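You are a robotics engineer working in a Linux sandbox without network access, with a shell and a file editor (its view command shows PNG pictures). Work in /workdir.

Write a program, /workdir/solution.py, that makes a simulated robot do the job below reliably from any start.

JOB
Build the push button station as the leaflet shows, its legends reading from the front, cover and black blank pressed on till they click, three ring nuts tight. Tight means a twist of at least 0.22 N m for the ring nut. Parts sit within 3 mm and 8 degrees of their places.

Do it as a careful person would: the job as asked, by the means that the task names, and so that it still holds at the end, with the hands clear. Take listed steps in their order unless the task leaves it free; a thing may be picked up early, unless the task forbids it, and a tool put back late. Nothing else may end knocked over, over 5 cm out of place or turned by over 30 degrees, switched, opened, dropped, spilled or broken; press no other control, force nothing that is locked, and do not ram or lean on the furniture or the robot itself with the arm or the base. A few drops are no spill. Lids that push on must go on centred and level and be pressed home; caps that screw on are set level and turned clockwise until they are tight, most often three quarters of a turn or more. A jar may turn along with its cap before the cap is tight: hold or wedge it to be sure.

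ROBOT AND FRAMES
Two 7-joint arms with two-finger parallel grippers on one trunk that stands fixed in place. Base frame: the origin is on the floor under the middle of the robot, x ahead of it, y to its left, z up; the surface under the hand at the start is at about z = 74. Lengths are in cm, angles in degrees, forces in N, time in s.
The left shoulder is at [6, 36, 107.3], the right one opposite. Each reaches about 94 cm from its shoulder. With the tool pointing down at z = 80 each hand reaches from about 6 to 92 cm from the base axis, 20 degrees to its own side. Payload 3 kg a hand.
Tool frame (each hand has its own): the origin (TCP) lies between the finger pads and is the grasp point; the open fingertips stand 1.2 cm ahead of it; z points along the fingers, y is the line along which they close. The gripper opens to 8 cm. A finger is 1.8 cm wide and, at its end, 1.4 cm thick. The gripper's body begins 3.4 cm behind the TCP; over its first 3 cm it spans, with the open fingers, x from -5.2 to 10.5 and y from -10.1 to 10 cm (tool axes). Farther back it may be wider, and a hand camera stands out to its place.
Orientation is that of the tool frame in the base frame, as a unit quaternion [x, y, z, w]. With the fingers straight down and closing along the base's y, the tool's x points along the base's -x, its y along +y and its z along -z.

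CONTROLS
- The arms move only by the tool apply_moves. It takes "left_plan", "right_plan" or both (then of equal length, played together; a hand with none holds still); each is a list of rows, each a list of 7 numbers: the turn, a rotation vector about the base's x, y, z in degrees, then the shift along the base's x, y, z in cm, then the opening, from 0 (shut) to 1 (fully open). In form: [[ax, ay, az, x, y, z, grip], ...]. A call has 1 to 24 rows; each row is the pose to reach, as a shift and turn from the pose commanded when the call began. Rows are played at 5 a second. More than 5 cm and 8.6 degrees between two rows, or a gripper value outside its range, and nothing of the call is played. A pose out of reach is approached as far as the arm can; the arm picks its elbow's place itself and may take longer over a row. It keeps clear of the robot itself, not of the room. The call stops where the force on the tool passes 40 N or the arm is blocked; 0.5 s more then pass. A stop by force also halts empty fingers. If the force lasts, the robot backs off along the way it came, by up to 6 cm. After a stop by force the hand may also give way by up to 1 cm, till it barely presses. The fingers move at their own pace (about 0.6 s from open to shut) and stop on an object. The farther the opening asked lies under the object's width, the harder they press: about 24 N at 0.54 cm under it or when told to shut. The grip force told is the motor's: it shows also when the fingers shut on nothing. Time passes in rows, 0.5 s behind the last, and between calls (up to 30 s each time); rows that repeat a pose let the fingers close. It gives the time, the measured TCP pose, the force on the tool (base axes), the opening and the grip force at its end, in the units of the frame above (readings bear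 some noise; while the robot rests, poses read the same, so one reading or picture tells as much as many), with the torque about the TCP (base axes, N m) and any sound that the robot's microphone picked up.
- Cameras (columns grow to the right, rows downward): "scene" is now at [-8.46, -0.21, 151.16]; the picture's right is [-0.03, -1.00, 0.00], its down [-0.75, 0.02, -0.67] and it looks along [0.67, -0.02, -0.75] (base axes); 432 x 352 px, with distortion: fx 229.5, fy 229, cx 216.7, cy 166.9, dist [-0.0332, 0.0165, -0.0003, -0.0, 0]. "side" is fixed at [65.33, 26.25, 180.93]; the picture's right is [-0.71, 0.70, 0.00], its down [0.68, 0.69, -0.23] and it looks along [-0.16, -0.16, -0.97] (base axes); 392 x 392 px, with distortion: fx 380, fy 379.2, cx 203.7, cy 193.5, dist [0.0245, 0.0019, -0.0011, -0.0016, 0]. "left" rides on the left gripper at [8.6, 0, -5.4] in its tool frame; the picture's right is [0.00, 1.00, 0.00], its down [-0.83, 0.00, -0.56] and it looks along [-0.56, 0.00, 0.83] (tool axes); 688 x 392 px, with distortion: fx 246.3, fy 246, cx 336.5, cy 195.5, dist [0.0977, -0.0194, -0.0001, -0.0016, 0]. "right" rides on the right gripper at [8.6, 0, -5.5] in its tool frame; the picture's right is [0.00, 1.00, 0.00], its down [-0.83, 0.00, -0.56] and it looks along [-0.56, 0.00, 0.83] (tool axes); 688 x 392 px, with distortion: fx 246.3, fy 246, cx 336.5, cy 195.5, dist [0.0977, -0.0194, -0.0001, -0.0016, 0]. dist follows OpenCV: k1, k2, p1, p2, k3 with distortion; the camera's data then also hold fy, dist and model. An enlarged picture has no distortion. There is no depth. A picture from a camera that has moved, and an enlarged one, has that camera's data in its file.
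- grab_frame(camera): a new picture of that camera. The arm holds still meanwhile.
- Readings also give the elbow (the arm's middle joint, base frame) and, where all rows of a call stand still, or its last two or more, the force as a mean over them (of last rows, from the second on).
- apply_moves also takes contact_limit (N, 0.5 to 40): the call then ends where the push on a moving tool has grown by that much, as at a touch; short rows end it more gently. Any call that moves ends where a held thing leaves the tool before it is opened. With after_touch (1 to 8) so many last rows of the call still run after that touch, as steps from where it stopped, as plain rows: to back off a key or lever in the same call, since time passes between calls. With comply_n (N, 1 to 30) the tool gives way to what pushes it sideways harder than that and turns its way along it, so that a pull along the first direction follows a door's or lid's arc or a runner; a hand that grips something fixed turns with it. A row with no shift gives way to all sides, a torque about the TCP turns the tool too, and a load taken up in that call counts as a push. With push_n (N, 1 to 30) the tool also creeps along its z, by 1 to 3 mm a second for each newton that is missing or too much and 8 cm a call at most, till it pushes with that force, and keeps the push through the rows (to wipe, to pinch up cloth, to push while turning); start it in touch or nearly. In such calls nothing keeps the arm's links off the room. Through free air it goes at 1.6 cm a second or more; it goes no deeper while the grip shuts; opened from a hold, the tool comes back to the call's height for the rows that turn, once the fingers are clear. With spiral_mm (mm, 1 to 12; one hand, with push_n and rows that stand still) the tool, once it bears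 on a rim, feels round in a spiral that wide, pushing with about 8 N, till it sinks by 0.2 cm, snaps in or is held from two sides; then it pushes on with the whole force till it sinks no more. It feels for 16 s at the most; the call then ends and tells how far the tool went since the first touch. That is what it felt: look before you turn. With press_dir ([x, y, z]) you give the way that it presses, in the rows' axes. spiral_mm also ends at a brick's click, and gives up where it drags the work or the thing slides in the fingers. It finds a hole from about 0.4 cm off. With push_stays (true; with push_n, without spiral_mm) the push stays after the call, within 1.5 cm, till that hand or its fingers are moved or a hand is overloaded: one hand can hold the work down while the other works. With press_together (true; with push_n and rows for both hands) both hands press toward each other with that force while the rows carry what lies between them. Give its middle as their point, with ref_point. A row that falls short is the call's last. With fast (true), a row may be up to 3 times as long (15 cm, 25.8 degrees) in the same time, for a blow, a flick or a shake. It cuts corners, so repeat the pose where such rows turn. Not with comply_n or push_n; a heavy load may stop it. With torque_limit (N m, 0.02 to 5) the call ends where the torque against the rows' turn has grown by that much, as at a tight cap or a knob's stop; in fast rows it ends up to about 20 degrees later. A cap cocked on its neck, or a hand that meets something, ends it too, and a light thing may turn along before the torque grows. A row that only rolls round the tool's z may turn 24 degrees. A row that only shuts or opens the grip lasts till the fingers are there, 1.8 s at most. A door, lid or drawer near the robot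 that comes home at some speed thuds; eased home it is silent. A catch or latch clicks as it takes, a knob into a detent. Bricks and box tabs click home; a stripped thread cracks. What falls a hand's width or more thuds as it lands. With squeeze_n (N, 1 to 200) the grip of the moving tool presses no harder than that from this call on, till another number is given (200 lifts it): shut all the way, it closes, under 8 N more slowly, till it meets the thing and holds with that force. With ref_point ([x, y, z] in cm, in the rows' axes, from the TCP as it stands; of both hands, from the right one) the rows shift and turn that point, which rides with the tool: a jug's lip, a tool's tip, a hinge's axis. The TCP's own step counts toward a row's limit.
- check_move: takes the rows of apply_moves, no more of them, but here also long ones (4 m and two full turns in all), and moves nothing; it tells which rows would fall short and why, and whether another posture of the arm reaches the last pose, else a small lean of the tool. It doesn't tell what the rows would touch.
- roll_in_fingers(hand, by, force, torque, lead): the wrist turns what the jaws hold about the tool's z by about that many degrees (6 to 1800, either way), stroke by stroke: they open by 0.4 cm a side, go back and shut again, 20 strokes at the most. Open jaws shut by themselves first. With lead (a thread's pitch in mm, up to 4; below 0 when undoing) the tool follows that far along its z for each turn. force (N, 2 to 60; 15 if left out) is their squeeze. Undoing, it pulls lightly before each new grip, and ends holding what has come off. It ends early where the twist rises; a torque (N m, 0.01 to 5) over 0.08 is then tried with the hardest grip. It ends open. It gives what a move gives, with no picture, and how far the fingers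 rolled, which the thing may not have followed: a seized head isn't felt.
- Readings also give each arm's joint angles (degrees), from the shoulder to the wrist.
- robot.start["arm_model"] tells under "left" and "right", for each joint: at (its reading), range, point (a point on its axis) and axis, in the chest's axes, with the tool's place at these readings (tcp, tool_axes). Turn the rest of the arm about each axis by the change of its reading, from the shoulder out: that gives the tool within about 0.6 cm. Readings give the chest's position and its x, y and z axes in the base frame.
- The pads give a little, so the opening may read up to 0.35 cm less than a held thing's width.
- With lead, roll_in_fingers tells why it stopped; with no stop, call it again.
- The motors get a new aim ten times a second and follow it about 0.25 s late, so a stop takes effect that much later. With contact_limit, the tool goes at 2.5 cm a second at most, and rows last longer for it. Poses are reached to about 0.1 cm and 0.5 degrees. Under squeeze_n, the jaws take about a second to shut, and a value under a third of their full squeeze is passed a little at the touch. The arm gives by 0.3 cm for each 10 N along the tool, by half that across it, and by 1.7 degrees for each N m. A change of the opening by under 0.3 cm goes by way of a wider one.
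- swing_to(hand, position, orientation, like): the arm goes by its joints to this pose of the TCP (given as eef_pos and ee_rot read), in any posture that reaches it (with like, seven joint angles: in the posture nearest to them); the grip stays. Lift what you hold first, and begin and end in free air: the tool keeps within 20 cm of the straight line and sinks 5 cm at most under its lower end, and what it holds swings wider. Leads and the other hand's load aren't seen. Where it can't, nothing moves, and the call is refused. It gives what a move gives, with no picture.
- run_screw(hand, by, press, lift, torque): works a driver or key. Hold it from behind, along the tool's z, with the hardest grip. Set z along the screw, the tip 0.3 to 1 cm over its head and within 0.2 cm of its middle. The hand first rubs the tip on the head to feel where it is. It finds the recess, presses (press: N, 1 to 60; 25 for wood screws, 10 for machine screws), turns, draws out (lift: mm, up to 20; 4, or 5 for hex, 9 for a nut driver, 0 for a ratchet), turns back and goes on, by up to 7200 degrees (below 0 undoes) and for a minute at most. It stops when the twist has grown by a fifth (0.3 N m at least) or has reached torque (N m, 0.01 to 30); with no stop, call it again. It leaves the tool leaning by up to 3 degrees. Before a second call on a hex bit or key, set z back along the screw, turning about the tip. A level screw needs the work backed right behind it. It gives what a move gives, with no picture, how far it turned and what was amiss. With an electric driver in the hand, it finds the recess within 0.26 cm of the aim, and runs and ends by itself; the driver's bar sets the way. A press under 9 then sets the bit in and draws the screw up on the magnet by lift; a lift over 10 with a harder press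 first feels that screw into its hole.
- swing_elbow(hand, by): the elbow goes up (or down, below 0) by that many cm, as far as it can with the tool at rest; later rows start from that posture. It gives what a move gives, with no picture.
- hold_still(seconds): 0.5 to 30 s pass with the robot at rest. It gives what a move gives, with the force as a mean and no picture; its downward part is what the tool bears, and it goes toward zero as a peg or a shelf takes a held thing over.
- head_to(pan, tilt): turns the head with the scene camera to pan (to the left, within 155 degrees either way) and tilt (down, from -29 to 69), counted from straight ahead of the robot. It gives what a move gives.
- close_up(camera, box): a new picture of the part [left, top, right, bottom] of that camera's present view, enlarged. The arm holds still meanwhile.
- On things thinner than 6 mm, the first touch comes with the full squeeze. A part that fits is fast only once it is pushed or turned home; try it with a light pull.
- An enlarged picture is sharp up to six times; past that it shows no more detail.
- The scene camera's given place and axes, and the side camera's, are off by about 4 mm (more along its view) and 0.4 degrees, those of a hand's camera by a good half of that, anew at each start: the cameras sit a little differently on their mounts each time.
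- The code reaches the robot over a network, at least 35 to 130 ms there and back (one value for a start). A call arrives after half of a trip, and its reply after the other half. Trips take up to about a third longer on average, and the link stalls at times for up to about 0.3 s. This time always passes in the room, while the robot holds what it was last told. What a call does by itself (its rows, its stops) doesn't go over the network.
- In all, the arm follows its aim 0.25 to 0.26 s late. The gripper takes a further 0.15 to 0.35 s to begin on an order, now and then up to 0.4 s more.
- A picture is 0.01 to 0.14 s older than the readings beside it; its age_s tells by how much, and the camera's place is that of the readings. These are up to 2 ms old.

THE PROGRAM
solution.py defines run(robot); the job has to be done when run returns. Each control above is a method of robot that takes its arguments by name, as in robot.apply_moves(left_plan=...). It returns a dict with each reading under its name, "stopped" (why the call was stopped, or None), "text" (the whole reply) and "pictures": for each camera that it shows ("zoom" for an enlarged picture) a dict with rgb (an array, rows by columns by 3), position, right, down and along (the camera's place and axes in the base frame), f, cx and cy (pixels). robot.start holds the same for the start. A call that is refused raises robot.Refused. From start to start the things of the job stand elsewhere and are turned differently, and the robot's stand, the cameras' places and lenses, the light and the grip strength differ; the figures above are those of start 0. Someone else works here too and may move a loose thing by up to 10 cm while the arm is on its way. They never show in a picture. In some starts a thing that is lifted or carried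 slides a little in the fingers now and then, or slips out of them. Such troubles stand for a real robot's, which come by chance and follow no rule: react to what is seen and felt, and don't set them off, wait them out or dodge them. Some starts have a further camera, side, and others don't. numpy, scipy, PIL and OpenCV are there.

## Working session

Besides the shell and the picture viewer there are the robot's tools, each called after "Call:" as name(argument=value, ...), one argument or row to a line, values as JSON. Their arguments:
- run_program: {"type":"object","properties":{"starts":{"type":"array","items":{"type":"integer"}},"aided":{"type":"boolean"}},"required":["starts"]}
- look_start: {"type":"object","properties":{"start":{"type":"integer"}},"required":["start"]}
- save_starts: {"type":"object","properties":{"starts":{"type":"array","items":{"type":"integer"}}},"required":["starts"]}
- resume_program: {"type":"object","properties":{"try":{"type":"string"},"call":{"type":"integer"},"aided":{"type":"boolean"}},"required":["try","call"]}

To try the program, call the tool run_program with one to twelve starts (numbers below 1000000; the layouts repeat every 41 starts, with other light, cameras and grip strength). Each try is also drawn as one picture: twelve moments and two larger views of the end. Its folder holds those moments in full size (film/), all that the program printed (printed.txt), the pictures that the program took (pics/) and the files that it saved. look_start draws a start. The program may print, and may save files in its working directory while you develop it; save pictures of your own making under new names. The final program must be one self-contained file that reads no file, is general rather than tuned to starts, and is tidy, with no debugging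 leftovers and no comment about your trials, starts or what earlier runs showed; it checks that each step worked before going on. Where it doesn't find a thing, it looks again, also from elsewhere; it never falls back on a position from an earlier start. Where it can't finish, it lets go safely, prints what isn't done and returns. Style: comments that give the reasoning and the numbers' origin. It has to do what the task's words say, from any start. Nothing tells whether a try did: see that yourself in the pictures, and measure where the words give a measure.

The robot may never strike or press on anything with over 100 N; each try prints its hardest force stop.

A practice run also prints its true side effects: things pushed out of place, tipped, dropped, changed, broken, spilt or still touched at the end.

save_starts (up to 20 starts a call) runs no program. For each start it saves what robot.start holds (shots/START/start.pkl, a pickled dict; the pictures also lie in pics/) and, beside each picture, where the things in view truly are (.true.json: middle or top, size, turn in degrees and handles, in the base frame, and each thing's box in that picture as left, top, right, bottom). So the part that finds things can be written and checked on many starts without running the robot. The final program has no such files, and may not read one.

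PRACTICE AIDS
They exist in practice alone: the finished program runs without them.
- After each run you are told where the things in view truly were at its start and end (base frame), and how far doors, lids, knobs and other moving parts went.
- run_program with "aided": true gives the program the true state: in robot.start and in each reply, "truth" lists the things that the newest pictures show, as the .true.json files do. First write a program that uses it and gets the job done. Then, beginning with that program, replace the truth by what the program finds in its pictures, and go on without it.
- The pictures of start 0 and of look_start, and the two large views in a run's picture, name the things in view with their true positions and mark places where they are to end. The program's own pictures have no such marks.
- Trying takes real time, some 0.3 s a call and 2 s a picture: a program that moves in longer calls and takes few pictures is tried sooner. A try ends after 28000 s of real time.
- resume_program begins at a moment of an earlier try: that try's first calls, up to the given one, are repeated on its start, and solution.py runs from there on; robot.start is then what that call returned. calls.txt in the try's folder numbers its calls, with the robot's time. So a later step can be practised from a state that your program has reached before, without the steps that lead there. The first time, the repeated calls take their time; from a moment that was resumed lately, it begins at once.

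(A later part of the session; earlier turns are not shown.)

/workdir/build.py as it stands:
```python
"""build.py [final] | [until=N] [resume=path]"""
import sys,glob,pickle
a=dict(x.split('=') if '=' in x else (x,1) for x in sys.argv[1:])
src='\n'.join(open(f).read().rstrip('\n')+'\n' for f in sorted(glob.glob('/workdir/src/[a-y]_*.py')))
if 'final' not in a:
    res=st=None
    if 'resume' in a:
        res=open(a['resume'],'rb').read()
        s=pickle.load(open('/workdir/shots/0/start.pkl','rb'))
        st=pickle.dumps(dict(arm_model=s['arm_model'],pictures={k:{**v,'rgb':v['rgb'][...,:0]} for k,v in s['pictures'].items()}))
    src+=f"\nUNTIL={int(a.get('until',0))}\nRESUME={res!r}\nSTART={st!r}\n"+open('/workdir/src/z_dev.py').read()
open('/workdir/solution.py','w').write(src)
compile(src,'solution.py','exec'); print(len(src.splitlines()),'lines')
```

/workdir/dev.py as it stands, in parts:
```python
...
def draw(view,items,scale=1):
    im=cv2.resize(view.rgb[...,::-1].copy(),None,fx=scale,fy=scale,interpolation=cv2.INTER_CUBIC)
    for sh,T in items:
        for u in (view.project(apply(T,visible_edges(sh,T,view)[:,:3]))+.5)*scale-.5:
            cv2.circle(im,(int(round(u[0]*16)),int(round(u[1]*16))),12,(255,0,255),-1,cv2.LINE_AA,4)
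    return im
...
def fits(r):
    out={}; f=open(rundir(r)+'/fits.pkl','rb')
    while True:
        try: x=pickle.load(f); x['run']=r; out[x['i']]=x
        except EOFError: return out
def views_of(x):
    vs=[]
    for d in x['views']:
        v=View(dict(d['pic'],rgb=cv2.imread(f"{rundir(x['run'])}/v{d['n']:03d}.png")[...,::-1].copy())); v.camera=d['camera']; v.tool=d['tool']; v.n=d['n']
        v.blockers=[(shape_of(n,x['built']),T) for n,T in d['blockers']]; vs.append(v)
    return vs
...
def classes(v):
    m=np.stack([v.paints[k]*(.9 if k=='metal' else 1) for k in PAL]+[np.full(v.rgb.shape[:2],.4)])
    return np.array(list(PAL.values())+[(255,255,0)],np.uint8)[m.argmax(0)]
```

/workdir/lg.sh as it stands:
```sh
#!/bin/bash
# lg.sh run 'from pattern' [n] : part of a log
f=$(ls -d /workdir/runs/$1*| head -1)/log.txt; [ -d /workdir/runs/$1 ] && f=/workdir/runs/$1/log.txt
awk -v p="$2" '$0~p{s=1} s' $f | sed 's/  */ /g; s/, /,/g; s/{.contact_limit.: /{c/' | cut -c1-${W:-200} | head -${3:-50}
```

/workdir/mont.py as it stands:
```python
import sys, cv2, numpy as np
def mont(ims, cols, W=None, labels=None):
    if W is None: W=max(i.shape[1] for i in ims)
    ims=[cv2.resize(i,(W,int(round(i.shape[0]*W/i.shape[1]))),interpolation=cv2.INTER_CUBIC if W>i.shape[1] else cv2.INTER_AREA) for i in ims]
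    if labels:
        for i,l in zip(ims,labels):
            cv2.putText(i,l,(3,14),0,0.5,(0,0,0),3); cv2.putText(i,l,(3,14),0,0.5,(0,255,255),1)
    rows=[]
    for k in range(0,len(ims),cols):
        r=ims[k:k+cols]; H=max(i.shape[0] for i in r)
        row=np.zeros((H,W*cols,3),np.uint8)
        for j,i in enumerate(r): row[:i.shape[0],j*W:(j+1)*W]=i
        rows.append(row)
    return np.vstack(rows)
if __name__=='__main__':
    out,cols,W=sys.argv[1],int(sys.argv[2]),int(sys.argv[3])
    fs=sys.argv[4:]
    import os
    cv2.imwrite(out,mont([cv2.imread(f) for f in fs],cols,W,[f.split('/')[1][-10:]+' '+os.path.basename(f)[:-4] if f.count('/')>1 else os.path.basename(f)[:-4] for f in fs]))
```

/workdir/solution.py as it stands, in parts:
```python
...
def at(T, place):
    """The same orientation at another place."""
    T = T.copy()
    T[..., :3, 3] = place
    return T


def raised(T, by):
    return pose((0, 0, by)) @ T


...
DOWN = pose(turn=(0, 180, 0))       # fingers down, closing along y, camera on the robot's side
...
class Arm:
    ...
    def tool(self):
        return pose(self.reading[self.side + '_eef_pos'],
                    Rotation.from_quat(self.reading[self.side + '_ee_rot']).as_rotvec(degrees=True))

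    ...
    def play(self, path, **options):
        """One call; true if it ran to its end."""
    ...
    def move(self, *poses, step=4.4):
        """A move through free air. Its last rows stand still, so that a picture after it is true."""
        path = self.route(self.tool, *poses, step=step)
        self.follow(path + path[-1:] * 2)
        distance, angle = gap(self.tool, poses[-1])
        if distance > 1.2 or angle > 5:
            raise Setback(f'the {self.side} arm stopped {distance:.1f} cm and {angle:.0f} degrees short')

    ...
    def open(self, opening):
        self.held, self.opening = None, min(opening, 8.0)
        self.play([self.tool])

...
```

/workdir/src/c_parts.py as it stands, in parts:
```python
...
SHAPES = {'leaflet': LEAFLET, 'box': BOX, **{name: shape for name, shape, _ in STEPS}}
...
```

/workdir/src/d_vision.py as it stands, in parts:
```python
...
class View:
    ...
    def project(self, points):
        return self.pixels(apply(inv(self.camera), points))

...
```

Call:
run_program(
  starts=[1,3,4],
  aided=true,
)

```text
start 1: the program ran to its end; ended at 338 s after 279 calls; force stops 0; side effects: none; picture: runs/017_start1/film.png
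truly, at the start (base frame, cm): white button operator middle [51.5, 36.5, 77.4], turned -93.0 degrees; white legend plate middle [39.0, -28.0, 75.9], turned -90.0 degrees; green button operator middle [48.7, 20.3, 78.3], turned -69.0 degrees; green legend plate middle [39.0, -35.0, 75.9], turned -90.0 degrees; red button operator middle [38.0, 17.2, 78.3], turned -69.0 degrees; red legend plate middle [39.0, -21.0, 75.9], turned -90.0 degrees; station cover middle [59.8, -3.0, 76.5], turned -90.0 degrees; ring nut middle [50.4, -24.1, 75.4], turned 81.0 degrees; ring nut middle [56.8, -27.6, 75.4], turned 158.0 degrees; ring nut middle [50.0, -34.9, 75.4], turned -90.0 degrees; black hole blank middle [61.9, 18.1, 75.7], turned -52.0 degrees; station box middle [48.0, -2.0, 76.8], turned -90.0 degrees; green kit board middle [49.0, -3.0, 75.0], turned -90.0 degrees
truly, at the end (base frame, cm): white button operator middle [47.6, 6.7, 78.9], turned -90.0 degrees; white legend plate middle [39.0, -28.0, 75.9], turned -90.0 degrees; green button operator middle [47.6, 0.3, 78.9], turned -90.0 degrees; green legend plate middle [39.0, -35.0, 75.9], turned -90.0 degrees; red button operator middle [47.6, -6.3, 78.9], turned -90.0 degrees; red legend plate middle [39.0, -21.0, 75.9], turned -90.0 degrees; station cover middle [48.0, -3.0, 79.1], turned -90.0 degrees; ring nut middle [50.4, -24.1, 75.4], turned 81.0 degrees; ring nut middle [56.8, -27.6, 75.4], turned 158.0 degrees; ring nut middle [50.0, -34.9, 75.4], turned -90.0 degrees; black hole blank middle [61.9, 18.1, 75.7], turned -52.0 degrees; orange relay middle [56.9, -82.2, 77.7], turned -90.0 degrees; blue work shirt middle [61.7, -52.7, 78.4]
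Setback: the white operator is no longer where it was
Setback: the white plate is not to be seen
Setback: the white plate is not to be seen
Setback: the white plate is not to be seen
Setback: the white plate is not to be seen
Setback: the white plate is not to be seen
Setback: the white plate is not to be seen
Gave up: the white plate is not to be seen
Not done: white plate, green plate, red plate, white nut, green nut, red nut, blank
t 337.7 wall 345

start 3: the program ran to its end; ended at 207 s after 189 calls; force stops 0; side effects: none; picture: runs/017_start3/film.png
truly, at the start (base frame, cm): white button operator middle [38.1, 13.8, 78.3], turned 2.0 degrees; white legend plate middle [44.0, -28.0, 75.9], turned -90.0 degrees; green button operator middle [74.8, 19.6, 77.4], turned 3.0 degrees; green legend plate middle [44.0, -35.0, 75.9], turned -90.0 degrees; red button operator middle [75.8, 29.8, 77.4], turned 145.0 degrees; red legend plate middle [44.0, -21.0, 75.9], turned -90.0 degrees; station cover middle [64.8, -3.0, 76.5], turned -90.0 degrees; ring nut middle [55.0, -22.5, 75.4], turned -90.0 degrees; ring nut middle [60.0, -28.7, 75.4], turned -90.0 degrees; ring nut middle [55.0, -34.9, 75.4], turned -90.0 degrees; black hole blank middle [65.0, 17.0, 75.7], turned -90.0 degrees; station box middle [53.0, -2.0, 76.8], turned -90.0 degrees; green kit board middle [54.0, -3.0, 75.0], turned -90.0 degrees
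truly, at the end (base frame, cm): white button operator middle [52.6, 6.7, 78.9], turned -90.0 degrees; white legend plate middle [44.0, -28.0, 75.9], turned -90.0 degrees; green button operator middle [52.6, 0.3, 78.9], turned 0.0 degrees; green legend plate middle [44.0, -35.0, 75.9], turned -90.0 degrees; red button operator middle [75.8, 29.8, 77.4], turned 145.0 degrees; red legend plate middle [44.0, -21.0, 75.9], turned -90.0 degrees; station cover middle [64.8, -3.0, 76.5], turned -90.0 degrees; ring nut middle [55.0, -22.5, 75.4], turned -90.0 degrees; ring nut middle [60.0, -28.7, 75.4], turned -90.0 degrees; ring nut middle [55.0, -34.9, 75.4], turned -90.0 degrees; black hole blank middle [65.0, 17.0, 75.7], turned -90.0 degrees
Setback: the red operator is not to be seen
Setback: the red operator is not to be seen
Setback: the red operator is not to be seen
Setback: the red operator is not to be seen
Setback: the red operator is not to be seen
Setback: the red operator is not to be seen
Gave up: the red operator is not to be seen
Not done: red operator, cover, white plate, green plate, red plate, white nut, green nut, red nut, blank
t 207.0 wall 203

start 4: the program ran to its end; ended at 342 s after 234 calls; force stops 0; side effects: none; picture: runs/017_start4/film.png
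truly, at the start (base frame, cm): white button operator middle [41.9, 25.6, 78.3], turned 163.0 degrees; white legend plate middle [44.0, -23.0, 75.9], turned -90.0 degrees; green button operator middle [39.0, 33.7, 78.3], turned -31.0 degrees; green legend plate middle [44.0, -30.0, 75.9], turned -90.0 degrees; red button operator middle [56.4, 25.3, 78.3], turned 151.0 degrees; red legend plate middle [44.0, -16.0, 75.9], turned -90.0 degrees; station cover middle [64.8, 2.0, 76.5], turned -90.0 degrees; ring nut middle [53.8, -15.9, 75.4], turned 14.0 degrees; ring nut middle [60.0, -23.7, 75.4], turned -90.0 degrees; ring nut middle [55.0, -29.9, 75.4], turned -90.0 degrees; black hole blank middle [63.2, 20.1, 75.7], turned -4.0 degrees; station box middle [53.0, 3.0, 76.8], turned -90.0 degrees; green kit board middle [54.0, 2.0, 75.0], turned -90.0 degrees; leaflet middle [88.3, 2.7, 87.3], turned -75.0 degrees
truly, at the end (base frame, cm): white button operator middle [52.6, 11.8, 78.9], turned -180.0 degrees; white legend plate middle [53.2, 11.8, 79.9], turned -90.0 degrees; green button operator middle [52.6, 5.3, 78.9], turned -89.0 degrees; green legend plate middle [53.2, 5.2, 79.9], turned -90.0 degrees; red button operator middle [52.5, -1.2, 78.9], turned 90.0 degrees; red legend plate middle [44.0, -16.0, 75.9], turned -90.0 degrees; station cover middle [53.0, 2.0, 79.1], turned -90.0 degrees; ring nut middle [53.8, -15.9, 75.4], turned 14.0 degrees; ring nut middle [60.0, -23.7, 75.4], turned -90.0 degrees; ring nut middle [55.0, -29.9, 75.4], turned -90.0 degrees; black hole blank middle [63.2, 20.1, 75.7], turned -4.0 degrees; orange relay middle [61.9, -77.2, 77.7], turned -90.0 degrees
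Setback: the green plate does not sit in its seat
Setback: found no way to take the green plate
Setback: found no way to take the green plate
Setback: found no way to take the green plate
Setback: found no way to take the green plate
Setback: found no way to take the green plate
Gave up: found no way to take the green plate
Not done: green plate, red plate, white nut, green nut, red nut, blank
t 341.7 wall 325
```

```bash
cd /workdir; ./lg.sh 017_start4 'FIT cover' 125 | grep -v "pick\.\|fit#.*pick"
```

```text
[118 170s] FIT cover (wall 155)
[118 170s] LOCATE cover (wall 155)
[120 174s] travel.move l 14 [59.11 2.02 92.21] y0.2 l0.0 F [-0.1,-0.3,-0.6] Tz 0.01 w 3.74 J [56,26,-25,108,14,49,24] 
[121 174s] picture v30 tool differs [0.03 0. 0.04] 0.07
[121 174s] sight#48 cover v30 [0.79] [64.82 2.08 75.72] h-0.1 t0.3 err [0.03 0.08 0.19] true y-90.0 t0
[121 174s] CHOOSE cover left (wall 159)
[122 174s] plan left pick [64.83 2.07 77.52] y-90.1 l0.3 place [52.97 2.04 80.1 ] y-89.9 l0.0 FINAL
[122 174s] PICK cover (wall 160)
[123 179s] travel.move l 15 [64.85 2.01 84.04] y-90.3 l0.4 F [0.4,0.0,0.2] Tz 0.0 w 6.75 J [36,40,-7,96,6,45,-64] 
[124 179s] picture v31 tool differs [-0.08 0. 0. ] 0.06
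[124 179s] fit#50 best_fit cover v[30,31] q0.82 d[-0.03 -0.07 0.01] r[0. 0. 0.01] -> [64.79 2. 75.71] h-0.1 t0.0 err [-0.01 0. 0.18] true y-90.0 t0
[124 179s] fit#51 best_fit cover v[30,31] q0.88 d[-0.05 -0.05 0.07] r[0.11 0.29 0.04] -> [64.77 2.03 75.79] h-0.0 t0.6 err [-0.02 0.02 0.26] true y-90.0 t0
[128 186s] INSERT cover (wall 169)
[129 188s] travel.move l 9 [46. 2.15 87.2 ] y-90.2 l0.3 F [0.6,0.4,-2.2] Tz -0.03 w 5.58 J [48,15,-7,133,3,32,-52] 
[130 188s] picture v32 tool differs [-0.06 0.03 0.03] 0.12
[130 188s] fit#52 best_fit cover v[32] q0.68 d[-0.12 0.04 -0.05] r[-0.01 0.08 -0.03] -> [45.99 2.11 85.44] h-0.0 t0.1 err [-0.01 -0.09 0.21] true y-90.0 t0
[130 188s] fit#53 best_fit cover v[32] q0.70 d[-0.04 0.04 -0.09] r[-0.3 -0.06 -0.02] -> [45.99 2.18 85.47] h-0.0 t0.2 err [-0.01 -0.02 0.24] true y-90.0 t0
[130 188s] fit#54 see_station station v[32] q0.61 d[ 0.05 -0.04 0.06] r[ 0. -0. -0.64] -> [53.01 2. 74.96] h-0.5 t0.0 err [0.02 0. 0.06] true y-90.0 t0
[131 190s] lower.move l 4 [52.91 2.06 87.08] y-90.3 l0.5 F [0.1,0.1,-1.5] Tz 0.0 w 5.58 
[132 192s] lower.feel l 11 {c4} [52.96 1.94 82.8 ] y-90.6 l0.4 F [0.3,0.1,-2.3] Tz 0.0 w 5.58 
[133 193s] lower.settle l 2 [52.95 2.05 82.71] y-90.6 l0.4 F [0.6,-0.3,-1.6] Tz -0.03 w 5.58 
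[134 194s] lower.settle l 2 [52.95 2.04 82.72] y-90.6 l0.4 F [-0.5,0.4,-2.1] Tz -0.01 w 5.58 
[135 195s] lower.settle l 2 [52.96 2.16 82.66] y-90.6 l0.4 F [-0.6,-0.1,-2.4] Tz 0.01 w 5.58 
[136 196s] lower.settle l 2 [52.96 2.05 82.69] y-90.6 l0.4 F [-0.1,0.2,-2.2] Tz 0.02 w 5.58 
[137 201s] lower.feel l 23 {c4} [53. 1.97 80.16] y-90.5 l0.3 F [-0.4,-1.7,-4.1] Tz -0.09 w 5.58 STOP row 22 (left hand): contact {'heard': 'snap'}
[138 204s] fit.insert l 10 {'push_n': 22} [53. 1.97 80.16] y-90.5 l0.3 F [-8.8,3.1,21.8] Tz 0.07 w 5.58 
[139 206s] let_go.open l 1 [53.01 1.98 80.17] y-90.5 l0.3 F [-0.4,0.6,0.2] Tz 0.01 w 6.36 
[140 208s] insert.let_go l 5 [52.97 2.09 82.61] y-90.5 l0.3 F [0.2,0.5,-0.2] Tz 0.0 w 6.36 
[141 209s] let_go.move l 3 [52.95 2.1 85.62] y-90.5 l0.3 F [0.2,0.5,-0.4] Tz 0.02 w 6.36 
[141 209s] CHECK cover left (wall 204)
[142 209s] picture v33 tool differs [-0.05 0. 0.05] 0.06
[142 209s] fit#55 see_station station v[33] q0.66 d[-0.08 -0.08 -0.01] r[-0. 0. 0.26] -> [52.93 1.92 74.89] h-0.3 t0.0 err [-0.07 -0.08 -0.01] true y-90.0 t0
[142 209s] fit#56 best_fit cover v[33] q0.80 d[0.06 0.03 0.1 ] r[0.02 0.04 0.18] -> [52.99 1.95 78.4 ] h-0.3 t0.0 err [-0.01 -0.05 0.27] true y-90.0 t0
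[142 209s] fit#57 best_fit cover v[33] q0.80 d[0.07 0.05 0.12] r[0.1 0.11 0.18] -> [52.99 1.97 78.42] h-0.3 t0.2 err [-0.01 -0.03 0.29] true y-90.0 t0
[142 209s] FIT white plate (wall 205)
[142 209s] LOCATE white plate (wall 205)
[143 213s] travel.move l 18 [ 29.03 62.97 105.29] y-0.2 l0.5 F [-0.4,0.2,-0.1] Tz 0.0 w 6.36 J [-11,-42,-36,153,-26,65,-28] 
[145 216s] travel.move r 13 [ 41.12 -23.19 87.41] y0.2 l0.3 F [0.2,0.0,0.6] Tz 0.02 w 7.98 J [-9,-7,30,161,8,25,14] 
[146 216s] sight#58 white plate v34 [0.76,0.32,0.25] [ 44.09 -23.07 75.83] h-0.2 t0.2 err [ 0.08 -0.07 0.07] true y-90.0 t0
[146 216s] CHOOSE white plate right (wall 211)
[147 216s] plan right pick [ 44.08 -23.07 76.58] y-0.2 l0.2 place [53.17 11.7 80.52] y-0.3 l0.0 FINAL
[147 216s] PICK white plate (wall 212)
[148 219s] travel.move r 4 [ 44.06 -23.07 83.11] y-0.5 l0.5 F [0.4,0.3,-1.0] Tz 0.0 w 5.58 J [-11,7,28,156,-12,18,28] 
[149 219s] picture v35 tool differs [-0. 0.03 0.02] 0.09
[149 219s] fit#60 best_fit white plate v[34,35] q0.76 d[-0.02 0.04 0.01] r[-0. -0. 0.23] -> [ 44.07 -23.03 75.81] h0.0 t0.0 err [ 0.07 -0.03 0.05] true y-90.0 t0
[149 219s] fit#61 best_fit white plate v[34,35] q0.82 d[-0.06 0.04 0.05] r[-0.03 0.02 0.2 ] -> [ 44.02 -23.03 75.87] h-0.0 t0.2 err [ 0.02 -0.03 0.11] true y-90.0 t0
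[154 227s] INSERT white plate (wall 219)
[155 230s] travel.move r 13 [53.21 11.61 86.07] y-0.1 l0.2 F [0.1,0.4,-1.1] Tz -0.02 w 4.35 J [20,40,30,98,-26,48,61] 
[156 230s] fit#62 best_fit white plate v[36] q0.65 d[-0.01 -0.04 -0.07] r[-0.01 -0.4 0.17] -> [53.22 11.58 85.38] h-0.4 t0.4 err [ 0.12 -0.02 0.02] true y-90.0 t0
[156 230s] fit#63 best_fit white plate v[36] q0.69 d[ 0.05 -0.05 -0.11] r[ 0.06 -0.22 0.06] -> [53.16 11.57 85.42] h-0.3 t0.3 err [ 0.06 -0.03 0.06] true y-90.0 t0
[156 230s] fit#64 see_station station v[36] q0.63 d[ 0.07 0.05 -0. ] r[-0. -0. -0.1] -> [53. 1.97 74.9 ] h-0.4 t0.0 err [ 0.01 -0.03 -0. ] true y-90.0 t0
[156 230s] fit#65 aim white operator v[36] q0.62 d[-0.04 0.03 0.01] r[ 0.14 -0.1 -0. ] -> [52.63 11.79 75.53] h-0.4 t0.2 err [ 0.02 -0.02 0.03] true y-180.0 t0
[157 231s] lower.move r 3 [53.23 11.76 86.09] y-0.1 l0.2 F [-0.1,0.0,1.0] Tz -0.01 w 4.35 
[158 234s] lower.feel r 9 {c4} [53.23 11.89 82.49] y-0.1 l0.3 F [-0.2,0.4,0.1] Tz 0.01 w 4.35 
[159 235s] lower.settle r 2 [53.25 11.91 82.62] y-0.1 l0.6 F [-0.8,-0.5,0.2] Tz 0.02 w 4.35 
[160 236s] lower.settle r 2 [53.24 11.8 82.55] y-0.1 l0.3 F [0.2,0.4,-0.5] Tz 0.0 w 4.35 
[161 239s] lower.feel r 15 {c4} [53.21 11.85 81.17] y-0.1 l0.3 F [-0.6,0.6,0.4] Tz -0.02 w 4.35 STOP row 14 (right hand): contact 
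[162 240s] let_go.open r 1 [53.2 11.85 81.17] y-0.1 l0.2 F [-0.2,0.2,-0.4] Tz 0.0 w 5.13 
[163 242s] insert.let_go r 5 [53.16 11.8 84.73] y-0.1 l0.2 F [0.1,-1.0,0.6] Tz 0.03 w 5.13 
[164 243s] let_go.move r 3 [53.16 11.8 87.74] y-0.1 l0.2 F [0.4,-0.6,1.1] Tz 0.03 w 5.13 
[164 243s] CHECK white plate right (wall 234)
[165 243s] picture v37 tool differs [-0.02 0.02 -0.03] 0.07
[165 243s] fit#66 see_station station v[37] q0.73 d[-0.02 -0.02 0. ] r[-0. -0. 0.17] -> [52.98 1.96 74.9 ] h-0.2 t0.0 err [-0.01 -0.04 0. ] true y-90.0 t0
[165 243s] fit#67 best_fit white plate v[37] q0.79 d[-0.01 0.04 -0.03] r[0.03 0.42 0.05] -> [53.2 11.78 79.74] h-0.3 t0.4 err [ 0. -0.02 -0.02] true y-90.0 t0
[165 243s] fit#68 best_fit white plate v[37] q0.80 d[-0.01 0.04 -0.04] r[0.08 0.8 0.06] -> [53.2 11.78 79.73] h-0.3 t0.8 err [ 0. -0.02 -0.03] true y-90.0 t0
[165 243s] FIT green plate (wall 235)
[165 243s] LOCATE green plate (wall 235)
[167 246s] travel.move r 12 [ 41.25 -30.14 87.48] y-0.1 l0.4 F [-0.9,0.1,0.6] Tz -0.03 w 5.13 J [-12,-9,23,164,8,25,4] 
[168 246s] sight#69 green plate v38 [0.65] [ 43.97 -30.07 75.98] h-0.1 t0.0 err [-0.03 -0.07 0.22] true y-90.0 t0
[168 246s] CHOOSE green plate right (wall 238)
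[169 246s] plan right pick [ 43.97 -30.07 76.73] y-0.1 l0.0 place [53.19 5.22 80.52] y-0.2 l0.0 FINAL
[169 246s] PICK green plate (wall 238)
[170 248s] travel.move r 4 [ 43.93 -30.12 83.07] y-0.1 l0.2 F [0.7,0.1,0.3] Tz -0.03 w 5.64 J [-15,5,22,159,-6,17,13] 
[171 248s] fit#71 best_fit green plate v[38,39] q0.70 d[0.08 0.02 0.01] r[ 0. -0. 0.4] -> [ 44.05 -30.04 75.81] h0.3 t0.0 err [ 0.05 -0.04 0.05] true y-90.0 t0
[171 248s] fit#72 best_fit green plate v[38,39] q0.73 d[ 0.01 0.03 -0.08] r[-0.1 0.22 0.07] -> [ 43.98 -30.04 75.9 ] h0.0 t0.3 err [-0.02 -0.04 0.14] true y-90.0 t0
[175 255s] INSERT green plate (wall 244)
[176 258s] travel.move r 13 [53.08 5.17 86.02] y-0.3 l0.3 F [-0.5,0.4,1.4] Tz -0.01 w 4.33 J [13,34,30,110,-23,43,56] 
[177 258s] picture v40 tool differs [-0.01 0.02 -0.01] 0.02
[177 258s] fit#73 best_fit green plate v[40] q0.75 d[-0.02 -0.05 -0.07] r[-0.07 -0.01 0.31] -> [53.13 5.14 85.36] h-0.8 t0.1 err [ 0.03 -0.06 0. ] true y-91.0 t0
[177 258s] fit#74 best_fit green plate v[40] q0.79 d[ 0.02 -0.05 -0.11] r[-0.11 0.23 0.3 ] -> [53.08 5.14 85.4 ] h-0.8 t0.4 err [-0.02 -0.06 0.04] true y-91.0 t0
[177 258s] fit#75 see_station station v[40] q0.62 d[-0.01 0.05 0.03] r[-0. -0. 0.03] -> [52.97 2. 74.93] h-0.2 t0.0 err [-0.03 0. 0.03] true y-90.0 t0
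[177 258s] fit#76 aim green operator v[40] q0.59 d[-0.02 0.01 -0. ] r[ 0.05 0.03 -0. ] -> [52.56 5.27 75.52] h-0.2 t0.1 err [-0.04 -0.03 0.02] true y-90.0 t0
[178 260s] lower.move r 3 [53.09 5.31 86.03] y0.5 l0.6 F [-0.2,-0.9,0.1] Tz 0.04 w 4.33 
[179 262s] lower.feel r 9 {c4} [53.15 5.35 82.53] y0.5 l0.3 F [-0.7,0.5,0.1] Tz 0.04 w 4.33 
[180 263s] lower.settle r 2 [53.13 5.38 82.45] y0.1 l0.2 F [0.3,0.4,-0.2] Tz 0.0 w 4.33 
[181 264s] lower.settle r 2 [53.13 5.26 82.55] y0.1 l0.2 F [0.2,1.0,0.8] Tz -0.02 w 4.33 
[182 265s] lower.settle r 2 [53.13 5.26 82.54] y0.1 l0.2 F [-1.0,-0.2,-1.1] Tz 0.02 w 4.33 
[183 266s] lower.settle r 2 [53.09 5.3 82.49] y0.6 l0.2 F [-0.4,-0.3,-0.2] Tz 0.03 w 4.33 
[184 268s] lower.feel r 15 {c4} [53.11 5.36 82.01] y0.6 l0.2 F [-0.3,-0.1,0.2] Tz 0.02 w 4.33 STOP row 6 (right hand): contact 
[185 274s] insert.lower r 2 {'push_n': 6,'spiral_mm': 2,'press_dir': [0,0,-1]} [53.28 5.12 81.2 ] y0.8 l0.2 F [-0.1,1.1,0.4] Tz -0.03 w 4.33 STOP row 2 (right hand): it sank and bears again,or is held
[186 276s] let_go.open r 1 [53.28 5.12 81.2 ] y0.8 l0.2 F [0.0,0.3,-0.4] Tz -0.01 w 5.15 
[187 277s] insert.let_go r 5 [53.3 5.02 84.7 ] y0.8 l0.3 F [0.1,-0.1,-0.4] Tz 0.0 w 5.15 
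[188 278s] let_go.move r 3 [53.31 5.08 87.73] y0.7 l0.2 F [-0.8,-0.3,0.5] Tz 0.04 w 5.15 
[188 278s] CHECK green plate right (wall 272)
[189 278s] fit#77 see_station station v[41] q0.73 d[-0. -0.04 0.04] r[-0. -0. -0.02] -> [52.97 1.96 74.94] h-0.2 t0.0 err [-0.03 -0.04 0.04] true y-90.0 t0
[189 278s] fit#78 best_fit green plate v[41] q0.63 d[-0.01 -0.04 0.08] r[ 0.14 -0.26 1.32] -> [53.17 5.18 79.85] h1.2 t0.3 err [-0.04 -0.02 0.09] true y-90.0 t0
[189 278s] fit#79 best_fit green plate v[41] q0.74 d[-0.25 -0.04 0.54] r[-0.11 3.84 -0.21] -> [52.92 5.18 80.31] h-0.4 t3.8 err [-0.27 -0.02 0.55] true y-90.0 t0
[189 278s] SETBACK Setback the green plate does not sit in its seat
[189 278s] FREE_HANDS (wall 273)
[189 278s] FIT green plate (wall 273)
[189 278s] LOCATE green plate (wall 273)
[190 283s] travel.move r 19 [ 29.01 -62.94 105.24] y0.1 l0.2 F [-0.7,0.2,0.0] Tz -0.01 w 5.15 J [-35,-35,-14,154,-9,60,-42] 
[192 287s] travel.move l 17 [49.91 5.22 91.9 ] y0.0 l0.0 F [0.8,-0.7,-1.0] Tz 0.0 w 6.36 J [25,11,10,130,-3,40,37] 
[193 287s] picture v42 tool differs [0.01 0.06 0.02] 0.05
[193 287s] sight#80 green plate v42 [0.34] [57.37 5.42 75.32] h91.1 t0.1 err [ 4.17 0.22 -4.44] true y-90.0 t0
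[193 287s] CHOOSE green plate left (wall 279)
[193 287s] SETBACK Setback found no way to take the green plate
[193 287s] FREE_HANDS (wall 279)
[193 287s] FIT green plate (wall 279)
```

```bash
cd /workdir; grep -h "differs\|swing" runs/017_start*/log.txt | head -20; ./lg.sh 017_start1 'FIT white plate' 12;  ./lg.sh 017_start3 'FIT red op' 12; grep sight runs/017_start[13]/log.txt | cut -c1-170 | grep "v4 "| grep "plate\|oper"
```

```text
[14 33s]   picture v6 tool differs [-0.08 -0.    0.02] 0.08
[17 37s]   picture v7 tool differs [-0.09 -0.02  0.01] 0.11
[20 40s]   picture v8 tool differs [ 0.05  0.02 -0.  ] 0.17
[24 48s]   picture v9 tool differs [ 0.03 -0.01 -0.01] 0.15
[27 52s]   picture v10 tool differs [ 0.05 -0.01  0.01] 0.10
[30 55s]   picture v11 tool differs [-0.02 -0.02  0.02] 0.06
[33 59s]   picture v12 tool differs [-0.03 -0.02  0.  ] 0.17
[37 67s]   picture v13 tool differs [ 0.06 -0.01  0.03] 0.12
[47 78s]   picture v18 tool differs [0.04 0.05 0.02] 0.09
[50 82s]   picture v19 tool differs [ 0.01 -0.02  0.01] 0.07
[63 93s]   picture v25 tool differs [0.05 0.06 0.01] 0.12
[73 103s]   picture v30 tool differs [-0.1  -0.02  0.02] 0.20
[83 118s]   picture v32 tool differs [ 0.03 -0.03 -0.  ] 0.09
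[95 134s]   picture v33 tool differs [ 0.04 -0.04  0.02] 0.04
[101 140s]   picture v35 tool differs [-0.08 -0.01  0.01] 0.11
[109 152s]   picture v36 tool differs [-0.1   0.04  0.03] 0.16
[121 168s]   picture v37 tool differs [-0.11  0.    0.02] 0.10
[128 183s]   picture v39 tool differs [-0.03 -0.02  0.02] 0.22
[134 193s]   picture v40 tool differs [-0.03 -0.01 -0.  ] 0.17
[146 209s]   picture v41 tool differs [-0.04 -0.06 -0.  ] 0.11
[172 249s] FIT white plate (wall 236)
[172 249s] LOCATE white plate (wall 236)
[173 254s] travel.move r 17 [ 28.96 -63.05 105.45] y0.3 l0.2 F [0.3,0.0,-0.2] Tz -0.01 w 6.39 J [-73,-36,22,153,14,62,-62] 
[175 256s] travel.move l 8 [33.16 46.31 86.82] y0.1 l14.9 F [0.0,-0.7,0.7] Tz -0.01 w 3.76 J [6,-14,-27,166,-17,42,-6] 
[176 256s] picture v46 tool differs [-0.05 -0.03 0.04] 0.07
[176 256s] sight#64 white plate v46 [0.11,0.11,0.1] [25.87 42.62 74.63] h-90.2 t0.0 err [-13.13 70.62 -1.13] true y-90.0 t0
[176 256s] SURVEY (wall 241)
[177 259s] travel.move l 8 [ 29.13 63.05 105.14] y0.2 l0.3 F [0.0,0.6,0.1] Tz 0.03 w 3.76 J [-10,-41,-37,152,-26,65,-28] 
[183 261s] sight#65 white plate v50 [0.12,0.11,0.09] [31.95 46.46 74.55] h-90.1 t0.1 err [-7.05 74.46 -1.21] true y-90.0 t0
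[183 261s] SURVEY (wall 248)
[189 266s] sight#66 white plate v54 [0.13,0.12,0.09] [31.86 46.41 74.65] h-90.9 t0.1 err [-7.14 74.41 -1.11] true y-90.0 t0
[189 266s] SETBACK Setback the white plate is not to be seen
[80 136s] FIT red operator (wall 126)
[80 136s] LOCATE red operator (wall 126)
[80 136s] SURVEY (wall 126)
[81 141s] travel.move l 18 [ 28.95 62.95 105.38] y-0.1 l0.1 F [-0.1,0.3,-0.1] Tz -0.02 w 3.74 J [-26,-37,-23,154,-15,62,-37] 
[87 143s] sight#36 red operator v24 [] 
[87 143s] sight#37 white plate v24 [0.82,0.11,0.11,0.11,0.1] [ 44.23 -27.98 75.65] h-0.0 t0.1 err [ 0.23 0.02 -0.11] true y-90.0 t0
[87 143s] SURVEY (wall 133)
[93 148s] sight#38 red operator v28 [] 
[93 148s] SURVEY (wall 137)
[99 152s] sight#39 red operator v32 [] 
[99 152s] SETBACK Setback the red operator is not to be seen
[99 152s] FREE_HANDS (wall 141)
runs/017_start1/log.txt:[8 9s]   sight#4 white operator v4 [0.16, 0.15, 0.09] [92.83 49.87 75.98] h-48.1 t77.2 err [42.56 10.29 -0.67] true y-93.0 t0
runs/017_start1/log.txt:[8 9s]   sight#5 green operator v4 [0.49] [48.61 20.66 74.79] h-159.7 t2.8 err [-0.24  0.3  -0.11] true y-69.0 t0
runs/017_start1/log.txt:[8 9s]   sight#6 red operator v4 [0.51] [38.07 17.59 74.74] h-69.3 t2.3 err [-0.06  0.33 -0.16] true y-69.0 t0
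runs/017_start1/log.txt:[8 9s]   sight#7 white plate v4 [0.13, 0.11, 0.1, 0.09, 0.07] [32.66 46.77 74.75] h-89.9 t0.2 err [-6.34 74.77 -1.01] true y-90.0 t0
runs/017_start1/log.txt:[8 9s]   sight#8 green plate v4 [0.54] [ 39.03 -33.87  75.61] h0.3 t0.7 err [ 0.03  1.13 -0.15] true y-90.0 t0
runs/017_start1/log.txt:[8 9s]   sight#9 red plate v4 [0.64] [ 39.11 -20.14  75.38] h-0.6 t0.6 err [ 0.11  0.86 -0.38] true y-90.0 t0
runs/017_start3/log.txt:[8 9s]   sight#4 white operator v4 [0.41, 0.12] [38.28 13.89 74.04] h-178.7 t1.1 err [ 0.11  0.09 -0.86] true y2.0 t0
runs/017_start3/log.txt:[8 9s]   sight#5 green operator v4 [0.41] [74.39 19.46 74.04] h-176.7 t2.7 err [-0.56 -0.19  0.04] true y3.0 t0
runs/017_start3/log.txt:[8 9s]   sight#6 red operator v4 [] 
runs/017_start3/log.txt:[8 9s]   sight#7 white plate v4 [0.11, 0.11, 0.11, 0.11] [40.51 46.48 74.64] h179.6 t0.1 err [-3.49 74.48 -1.12] true y-90.0 t0
runs/017_start3/log.txt:[8 9s]   sight#8 green plate v4 [0.58] [ 43.46 -34.98  75.73] h-0.5 t0.6 err [-0.54  0.02 -0.03] true y-90.0 t0
runs/017_start3/log.txt:[8 9s]   sight#9 red plate v4 [0.66] [ 43.61 -21.02  75.56] h-0.7 t0.4 err [-0.39 -0.02 -0.2 ] true y-90.0 t0
```

```bash
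cd /workdir; cat > tmp/v.py <<'E'
from dev import *
ims=[]
for r in ('017_start1','017_start3'):
    F=fits(r); v=views_of(F[1])[0]
    u=v.project([52,-8,75]).astype(int); 
    im=v.rgb[...,::-1].copy(); im[v.bench<.5]//=2
    ims+= [i[u[1]-300:u[1]+230,max(0,u[0]-480):u[0]+480] for i in (im,classes(v))]
F=fits('017_start4')
for i in (78,79):
    v=views_of(F[i])[0]; ims.append(cv2.resize(draw(v,[(SHAPES['green plate'],F[i]['R'])],3)[300:830,550:1510],None,fx=1,fy=1))
cv2.imwrite('tmp/m.png',mont(ims,2))
E
./py tmp/v.py
```

```text
(no output)
```

View /workdir/tmp/m.png

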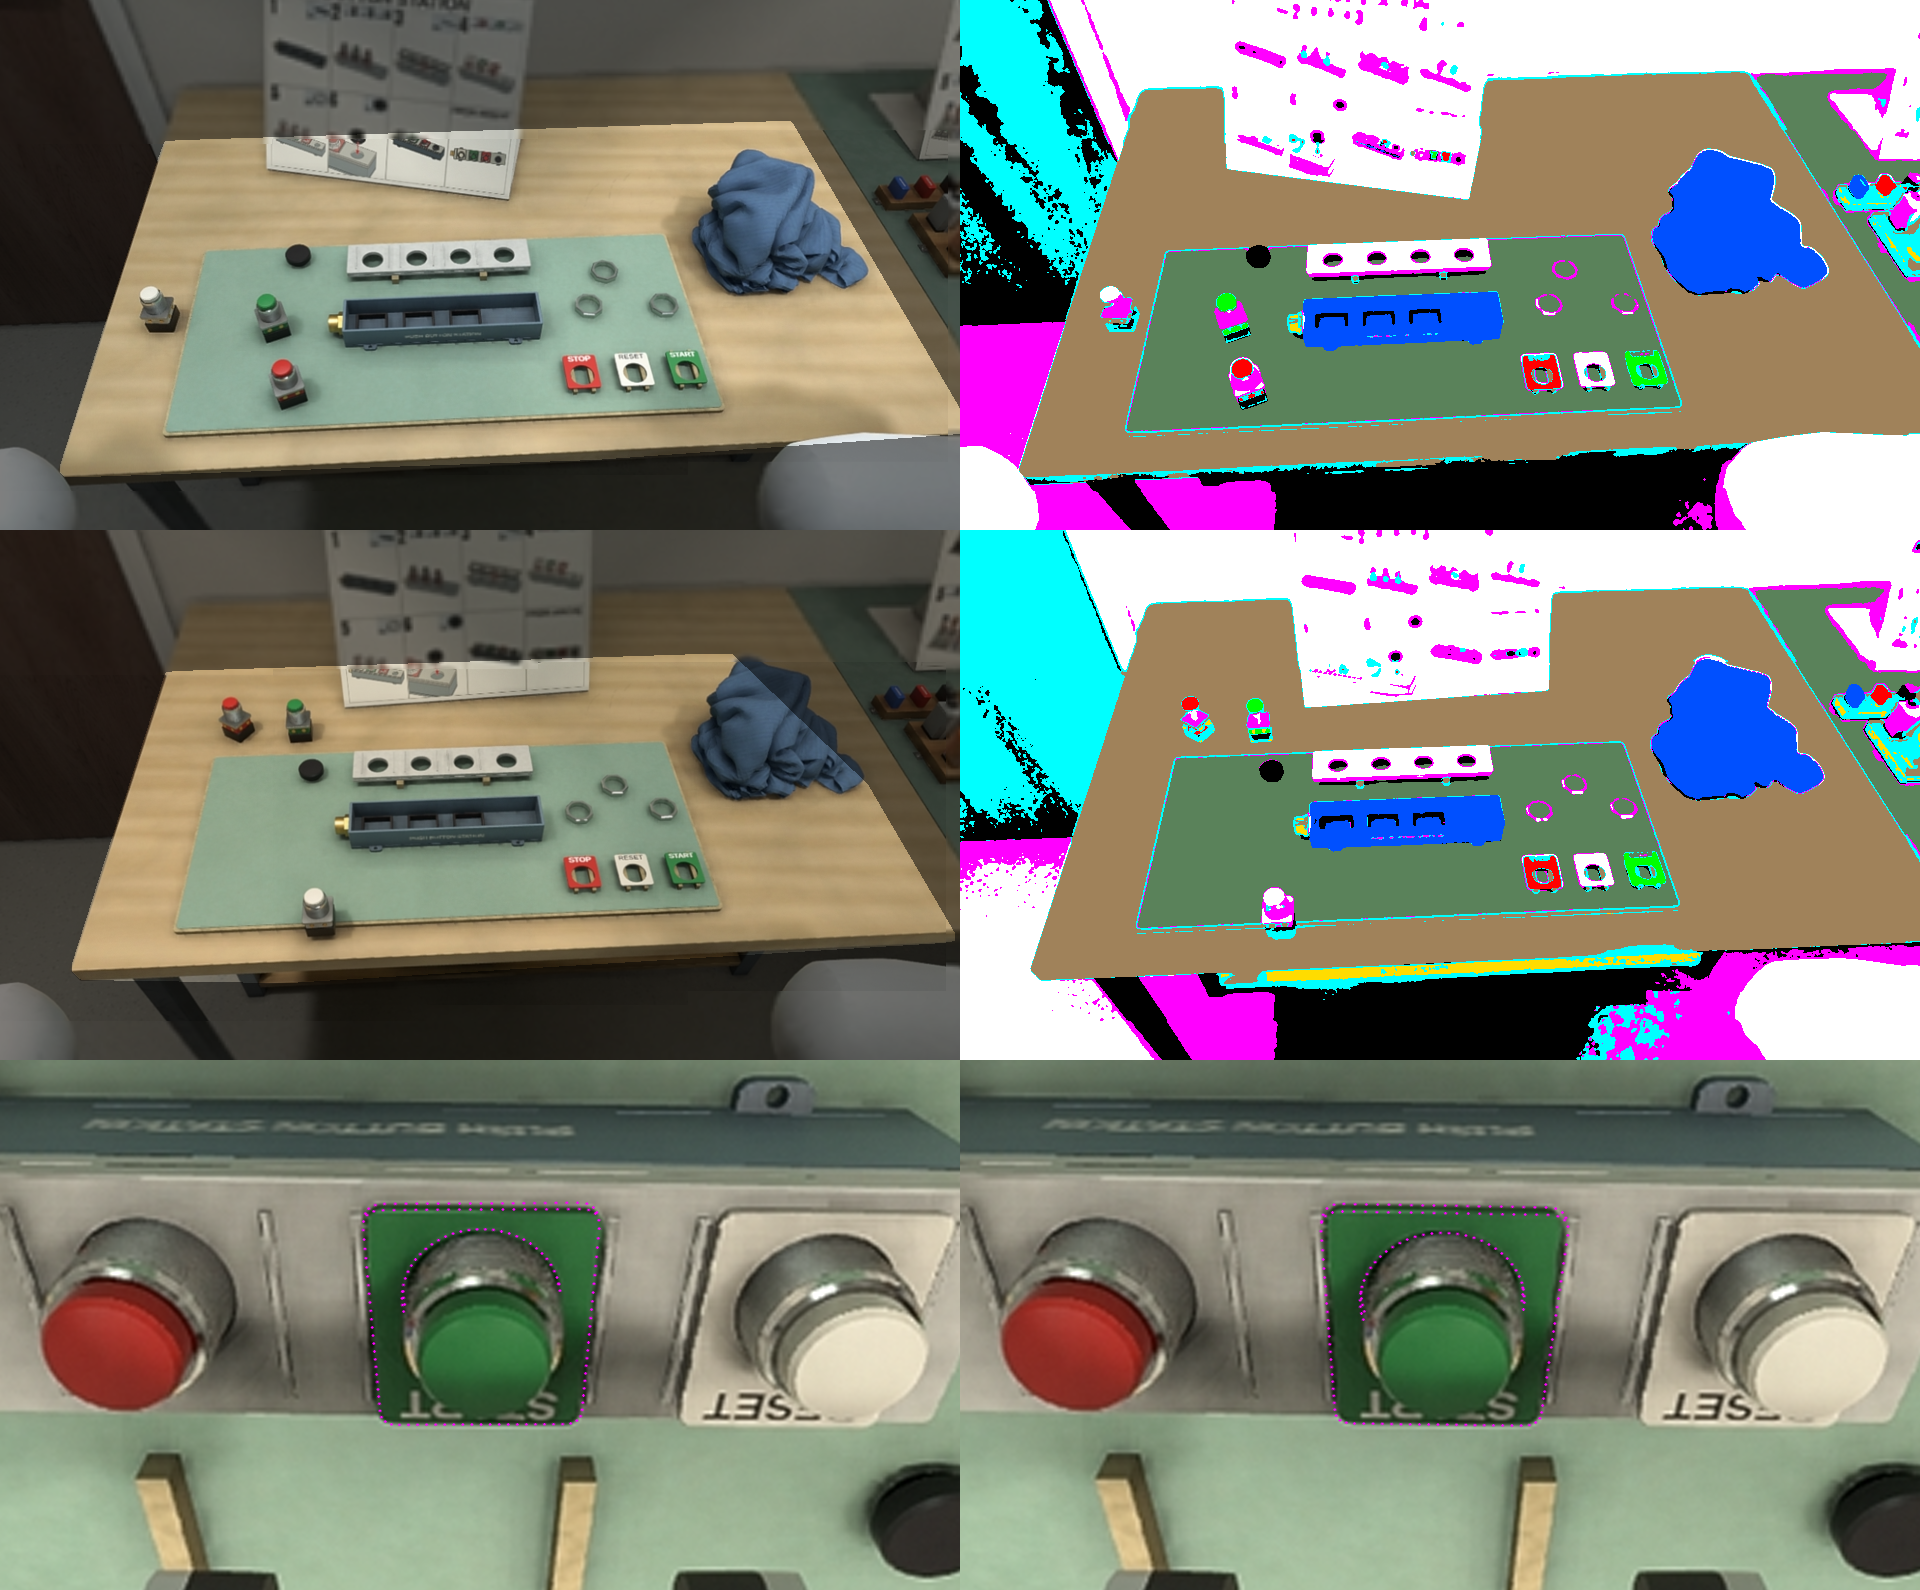

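```bash
cd /workdir; python3 build.py final; cat >> solution.py <<'E'

def run(robot):
    np.set_printoptions(precision=2, suppress=True, linewidth=200)
    f=open('log.txt','w')
    a=Arm(robot,'right'); rng=np.random.default_rng(0)
    def err(G): return (a.tool-G)[:3,3]
    def wait(G,n):
        o=[]
        for _ in range(n):
            a.reading=robot.hold_still(seconds=0.5); o.append(err(G))
        return ' '.join(map(str,o))
    for p in ((50,-20,90),(45,-35,88),(55,-10,88)):
        G=at(DOWN,p); a.move(G); print('move',err(G),wait(G,3),file=f)
        for k in range(4):
            a.play([G,G]); print('  corr',err(G),wait(G,2),file=f)
        for k in range(6):
            G=raised(G,-0.25); a.play([at(a.tool,a.tool[:3,3]-(0,0,.25))]*2); print('  down',err(G),wait(G,1),file=f)
    r=a.reading
    for rows in ([[0,0,-22.5*k,0,0,0,1] for k in range(1,4)],[[0,0,20*k,0,0,-.01*k,1] for k in range(1,12)],[[0,0,-10*k,0.1,0,-.01*k,1] for k in range(1,23)]):
        try:
            t=r['t']; r=robot.apply_moves(right_plan=rows); print(r['t']-t,r['right_joint angles'],r['stopped'],file=f)
        except robot.Refused as e: print(e,file=f)
    f.close()
E
```

```text
1353 lines
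```

Call:
run_program(
  starts=[4],
  aided=true,
)

```text
start 4: the program ran to its end; ended at 96 s after 87 calls; force stops 0; side effects: none; picture: runs/018_start4/film.png
truly, at the start (base frame, cm): white button operator middle [41.9, 25.6, 78.3], turned 163.0 degrees; white legend plate middle [44.0, -23.0, 75.9], turned -90.0 degrees; green button operator middle [39.0, 33.7, 78.3], turned -31.0 degrees; green legend plate middle [44.0, -30.0, 75.9], turned -90.0 degrees; red button operator middle [56.4, 25.3, 78.3], turned 151.0 degrees; red legend plate middle [44.0, -16.0, 75.9], turned -90.0 degrees; station cover middle [64.8, 2.0, 76.5], turned -90.0 degrees; ring nut middle [53.8, -15.9, 75.4], turned 14.0 degrees; ring nut middle [60.0, -23.7, 75.4], turned -90.0 degrees; ring nut middle [55.0, -29.9, 75.4], turned -90.0 degrees; black hole blank middle [63.2, 20.1, 75.7], turned -4.0 degrees; station box middle [53.0, 3.0, 76.8], turned -90.0 degrees; green kit board middle [54.0, 2.0, 75.0], turned -90.0 degrees; leaflet middle [88.3, 2.7, 87.3], turned -75.0 degrees
truly, at the end (base frame, cm): white button operator middle [41.9, 25.6, 78.3], turned 163.0 degrees; white legend plate middle [44.0, -23.0, 75.9], turned -90.0 degrees; green button operator middle [39.0, 33.7, 78.3], turned -31.0 degrees; green legend plate middle [44.0, -30.0, 75.9], turned -90.0 degrees; red button operator middle [56.4, 25.3, 78.3], turned 151.0 degrees; red legend plate middle [44.0, -16.0, 75.9], turned -90.0 degrees; station cover middle [64.8, 2.0, 76.5], turned -90.0 degrees; ring nut middle [53.8, -15.9, 75.4], turned 14.0 degrees; ring nut middle [60.0, -23.7, 75.4], turned -90.0 degrees; ring nut middle [55.0, -29.9, 75.4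], turned -90.0 degrees; black hole blank middle [63.2, 20.1, 75.7], turned -4.0 degrees; green kit board middle [54.0, 2.0, 75.0], turned -90.0 degrees; station box middle [53.0, 3.0, 76.8], turned -90.0 degrees; leaflet middle [88.3, 2.7, 87.3], turned -75.0 degrees; blue work shirt middle [66.7, -47.7, 78.4]
```

```bash
cd /workdir; sed 's/  */ /g' runs/018_start4/log.txt
```

```text
move [ 0.04 -0.06 0.06] [ 0.05 -0.05 0.08] [ 0.05 -0.05 0.08] [ 0.05 -0.05 0.08]
 corr [ 0.02 -0.06 -0.07] [ 0.02 -0.05 -0.06] [ 0.02 -0.06 -0.06]
 corr [0.02 0.06 0.07] [0.02 0.06 0.06] [0.02 0.06 0.06]
 corr [-0.08 0.06 -0.04] [-0.07 0.06 -0.03] [-0.07 0.06 -0.03]
 corr [ 0.02 -0.04 -0.04] [ 0.02 -0.03 -0.03] [ 0.02 -0.03 -0.04]
 down [ 0.02 -0.04 0. ] [ 0.02 -0.04 0.01]
 down [ 0.03 -0.04 -0.03] [ 0.03 -0.04 -0.04]
 down [ 0.03 -0.03 -0.04] [ 0.03 -0.03 -0.03]
 down [ 0.02 -0.04 -0.03] [ 0.02 -0.04 -0.03]
 down [ 0.03 -0.02 -0.05] [ 0.03 -0.02 -0.03]
 down [ 0.01 -0.03 -0.06] [ 0.01 -0.03 -0.06]
move [ 0. -0.02 0.03] [0.01 0. 0.04] [0.01 0. 0.04] [0.01 0. 0.04]
 corr [0.01 0. 0.04] [0.01 0. 0.04] [0.01 0. 0.04]
 corr [-0.02 -0.02 -0.09] [-0.02 -0.02 -0.08] [-0.02 -0.02 -0.08]
 corr [ 0. -0.01 0.02] [-0.01 -0.01 0.02] [-0.01 -0.01 0.02]
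 corr [-0.01 0.04 0.02] [-0.01 0.04 0.02] [-0.01 0.04 0.02]
 down [-0.01 0.04 0.02] [0. 0.03 0.04]
 down [-0.01 0.04 0.02] [0. 0.03 0.03]
 down [-0.03 0.05 -0.01] [-0.03 0.04 -0.02]
 down [-0.01 0.04 0.01] [0. 0.04 0.01]
 down [-0.01 0.05 0.07] [0. 0.05 0.07]
 down [-0.02 0.02 0.04] [-0.03 0.01 0.05]
move [-0.02 0.12 -0.1 ] [-0.01 0.12 -0.09] [-0.02 0.12 -0.09] [-0.01 0.12 -0.09]
 corr [-0.03 0.01 0. ] [-0.03 0.01 -0.01] [-0.03 0.01 0. ]
 corr [ 0.09 -0.08 0. ] [ 0.09 -0.08 0.01] [ 0.09 -0.08 0.01]
 corr [-0.01 0.02 -0.02] [-0.01 0.01 -0.03] [-0.01 0.01 -0.02]
 corr [-0.01 0.01 -0.02] [-0.01 0.01 -0.02] [-0.01 0.01 -0.02]
 down [-0.02 0. 0.04] [-0.02 0. 0.05]
 down [-0.01 -0.01 0.11] [-0.01 -0.01 0.11]
 down [-0.01 -0.02 0.09] [-0.01 -0.03 0.09]
 down [-0.02 -0.04 0.06] [-0.02 -0.04 0.06]
 down [0. 0. 0.05] [0. 0. 0.06]
 down [-0.02 0. 0.03] [-0.02 -0.01 0.04]
1.1000000000000085 [34.7, 19.5, -6.7, 126.5, 4.2, 34.1, 93.0] None
2.799999999999997 [-0.7, 22.1, 28.2, 126.1, -18.0, 35.5, -112.3] None
4.900000000000006 [35.8, 20.1, -7.8, 126.2, 4.7, 34.0, 92.3] None
```

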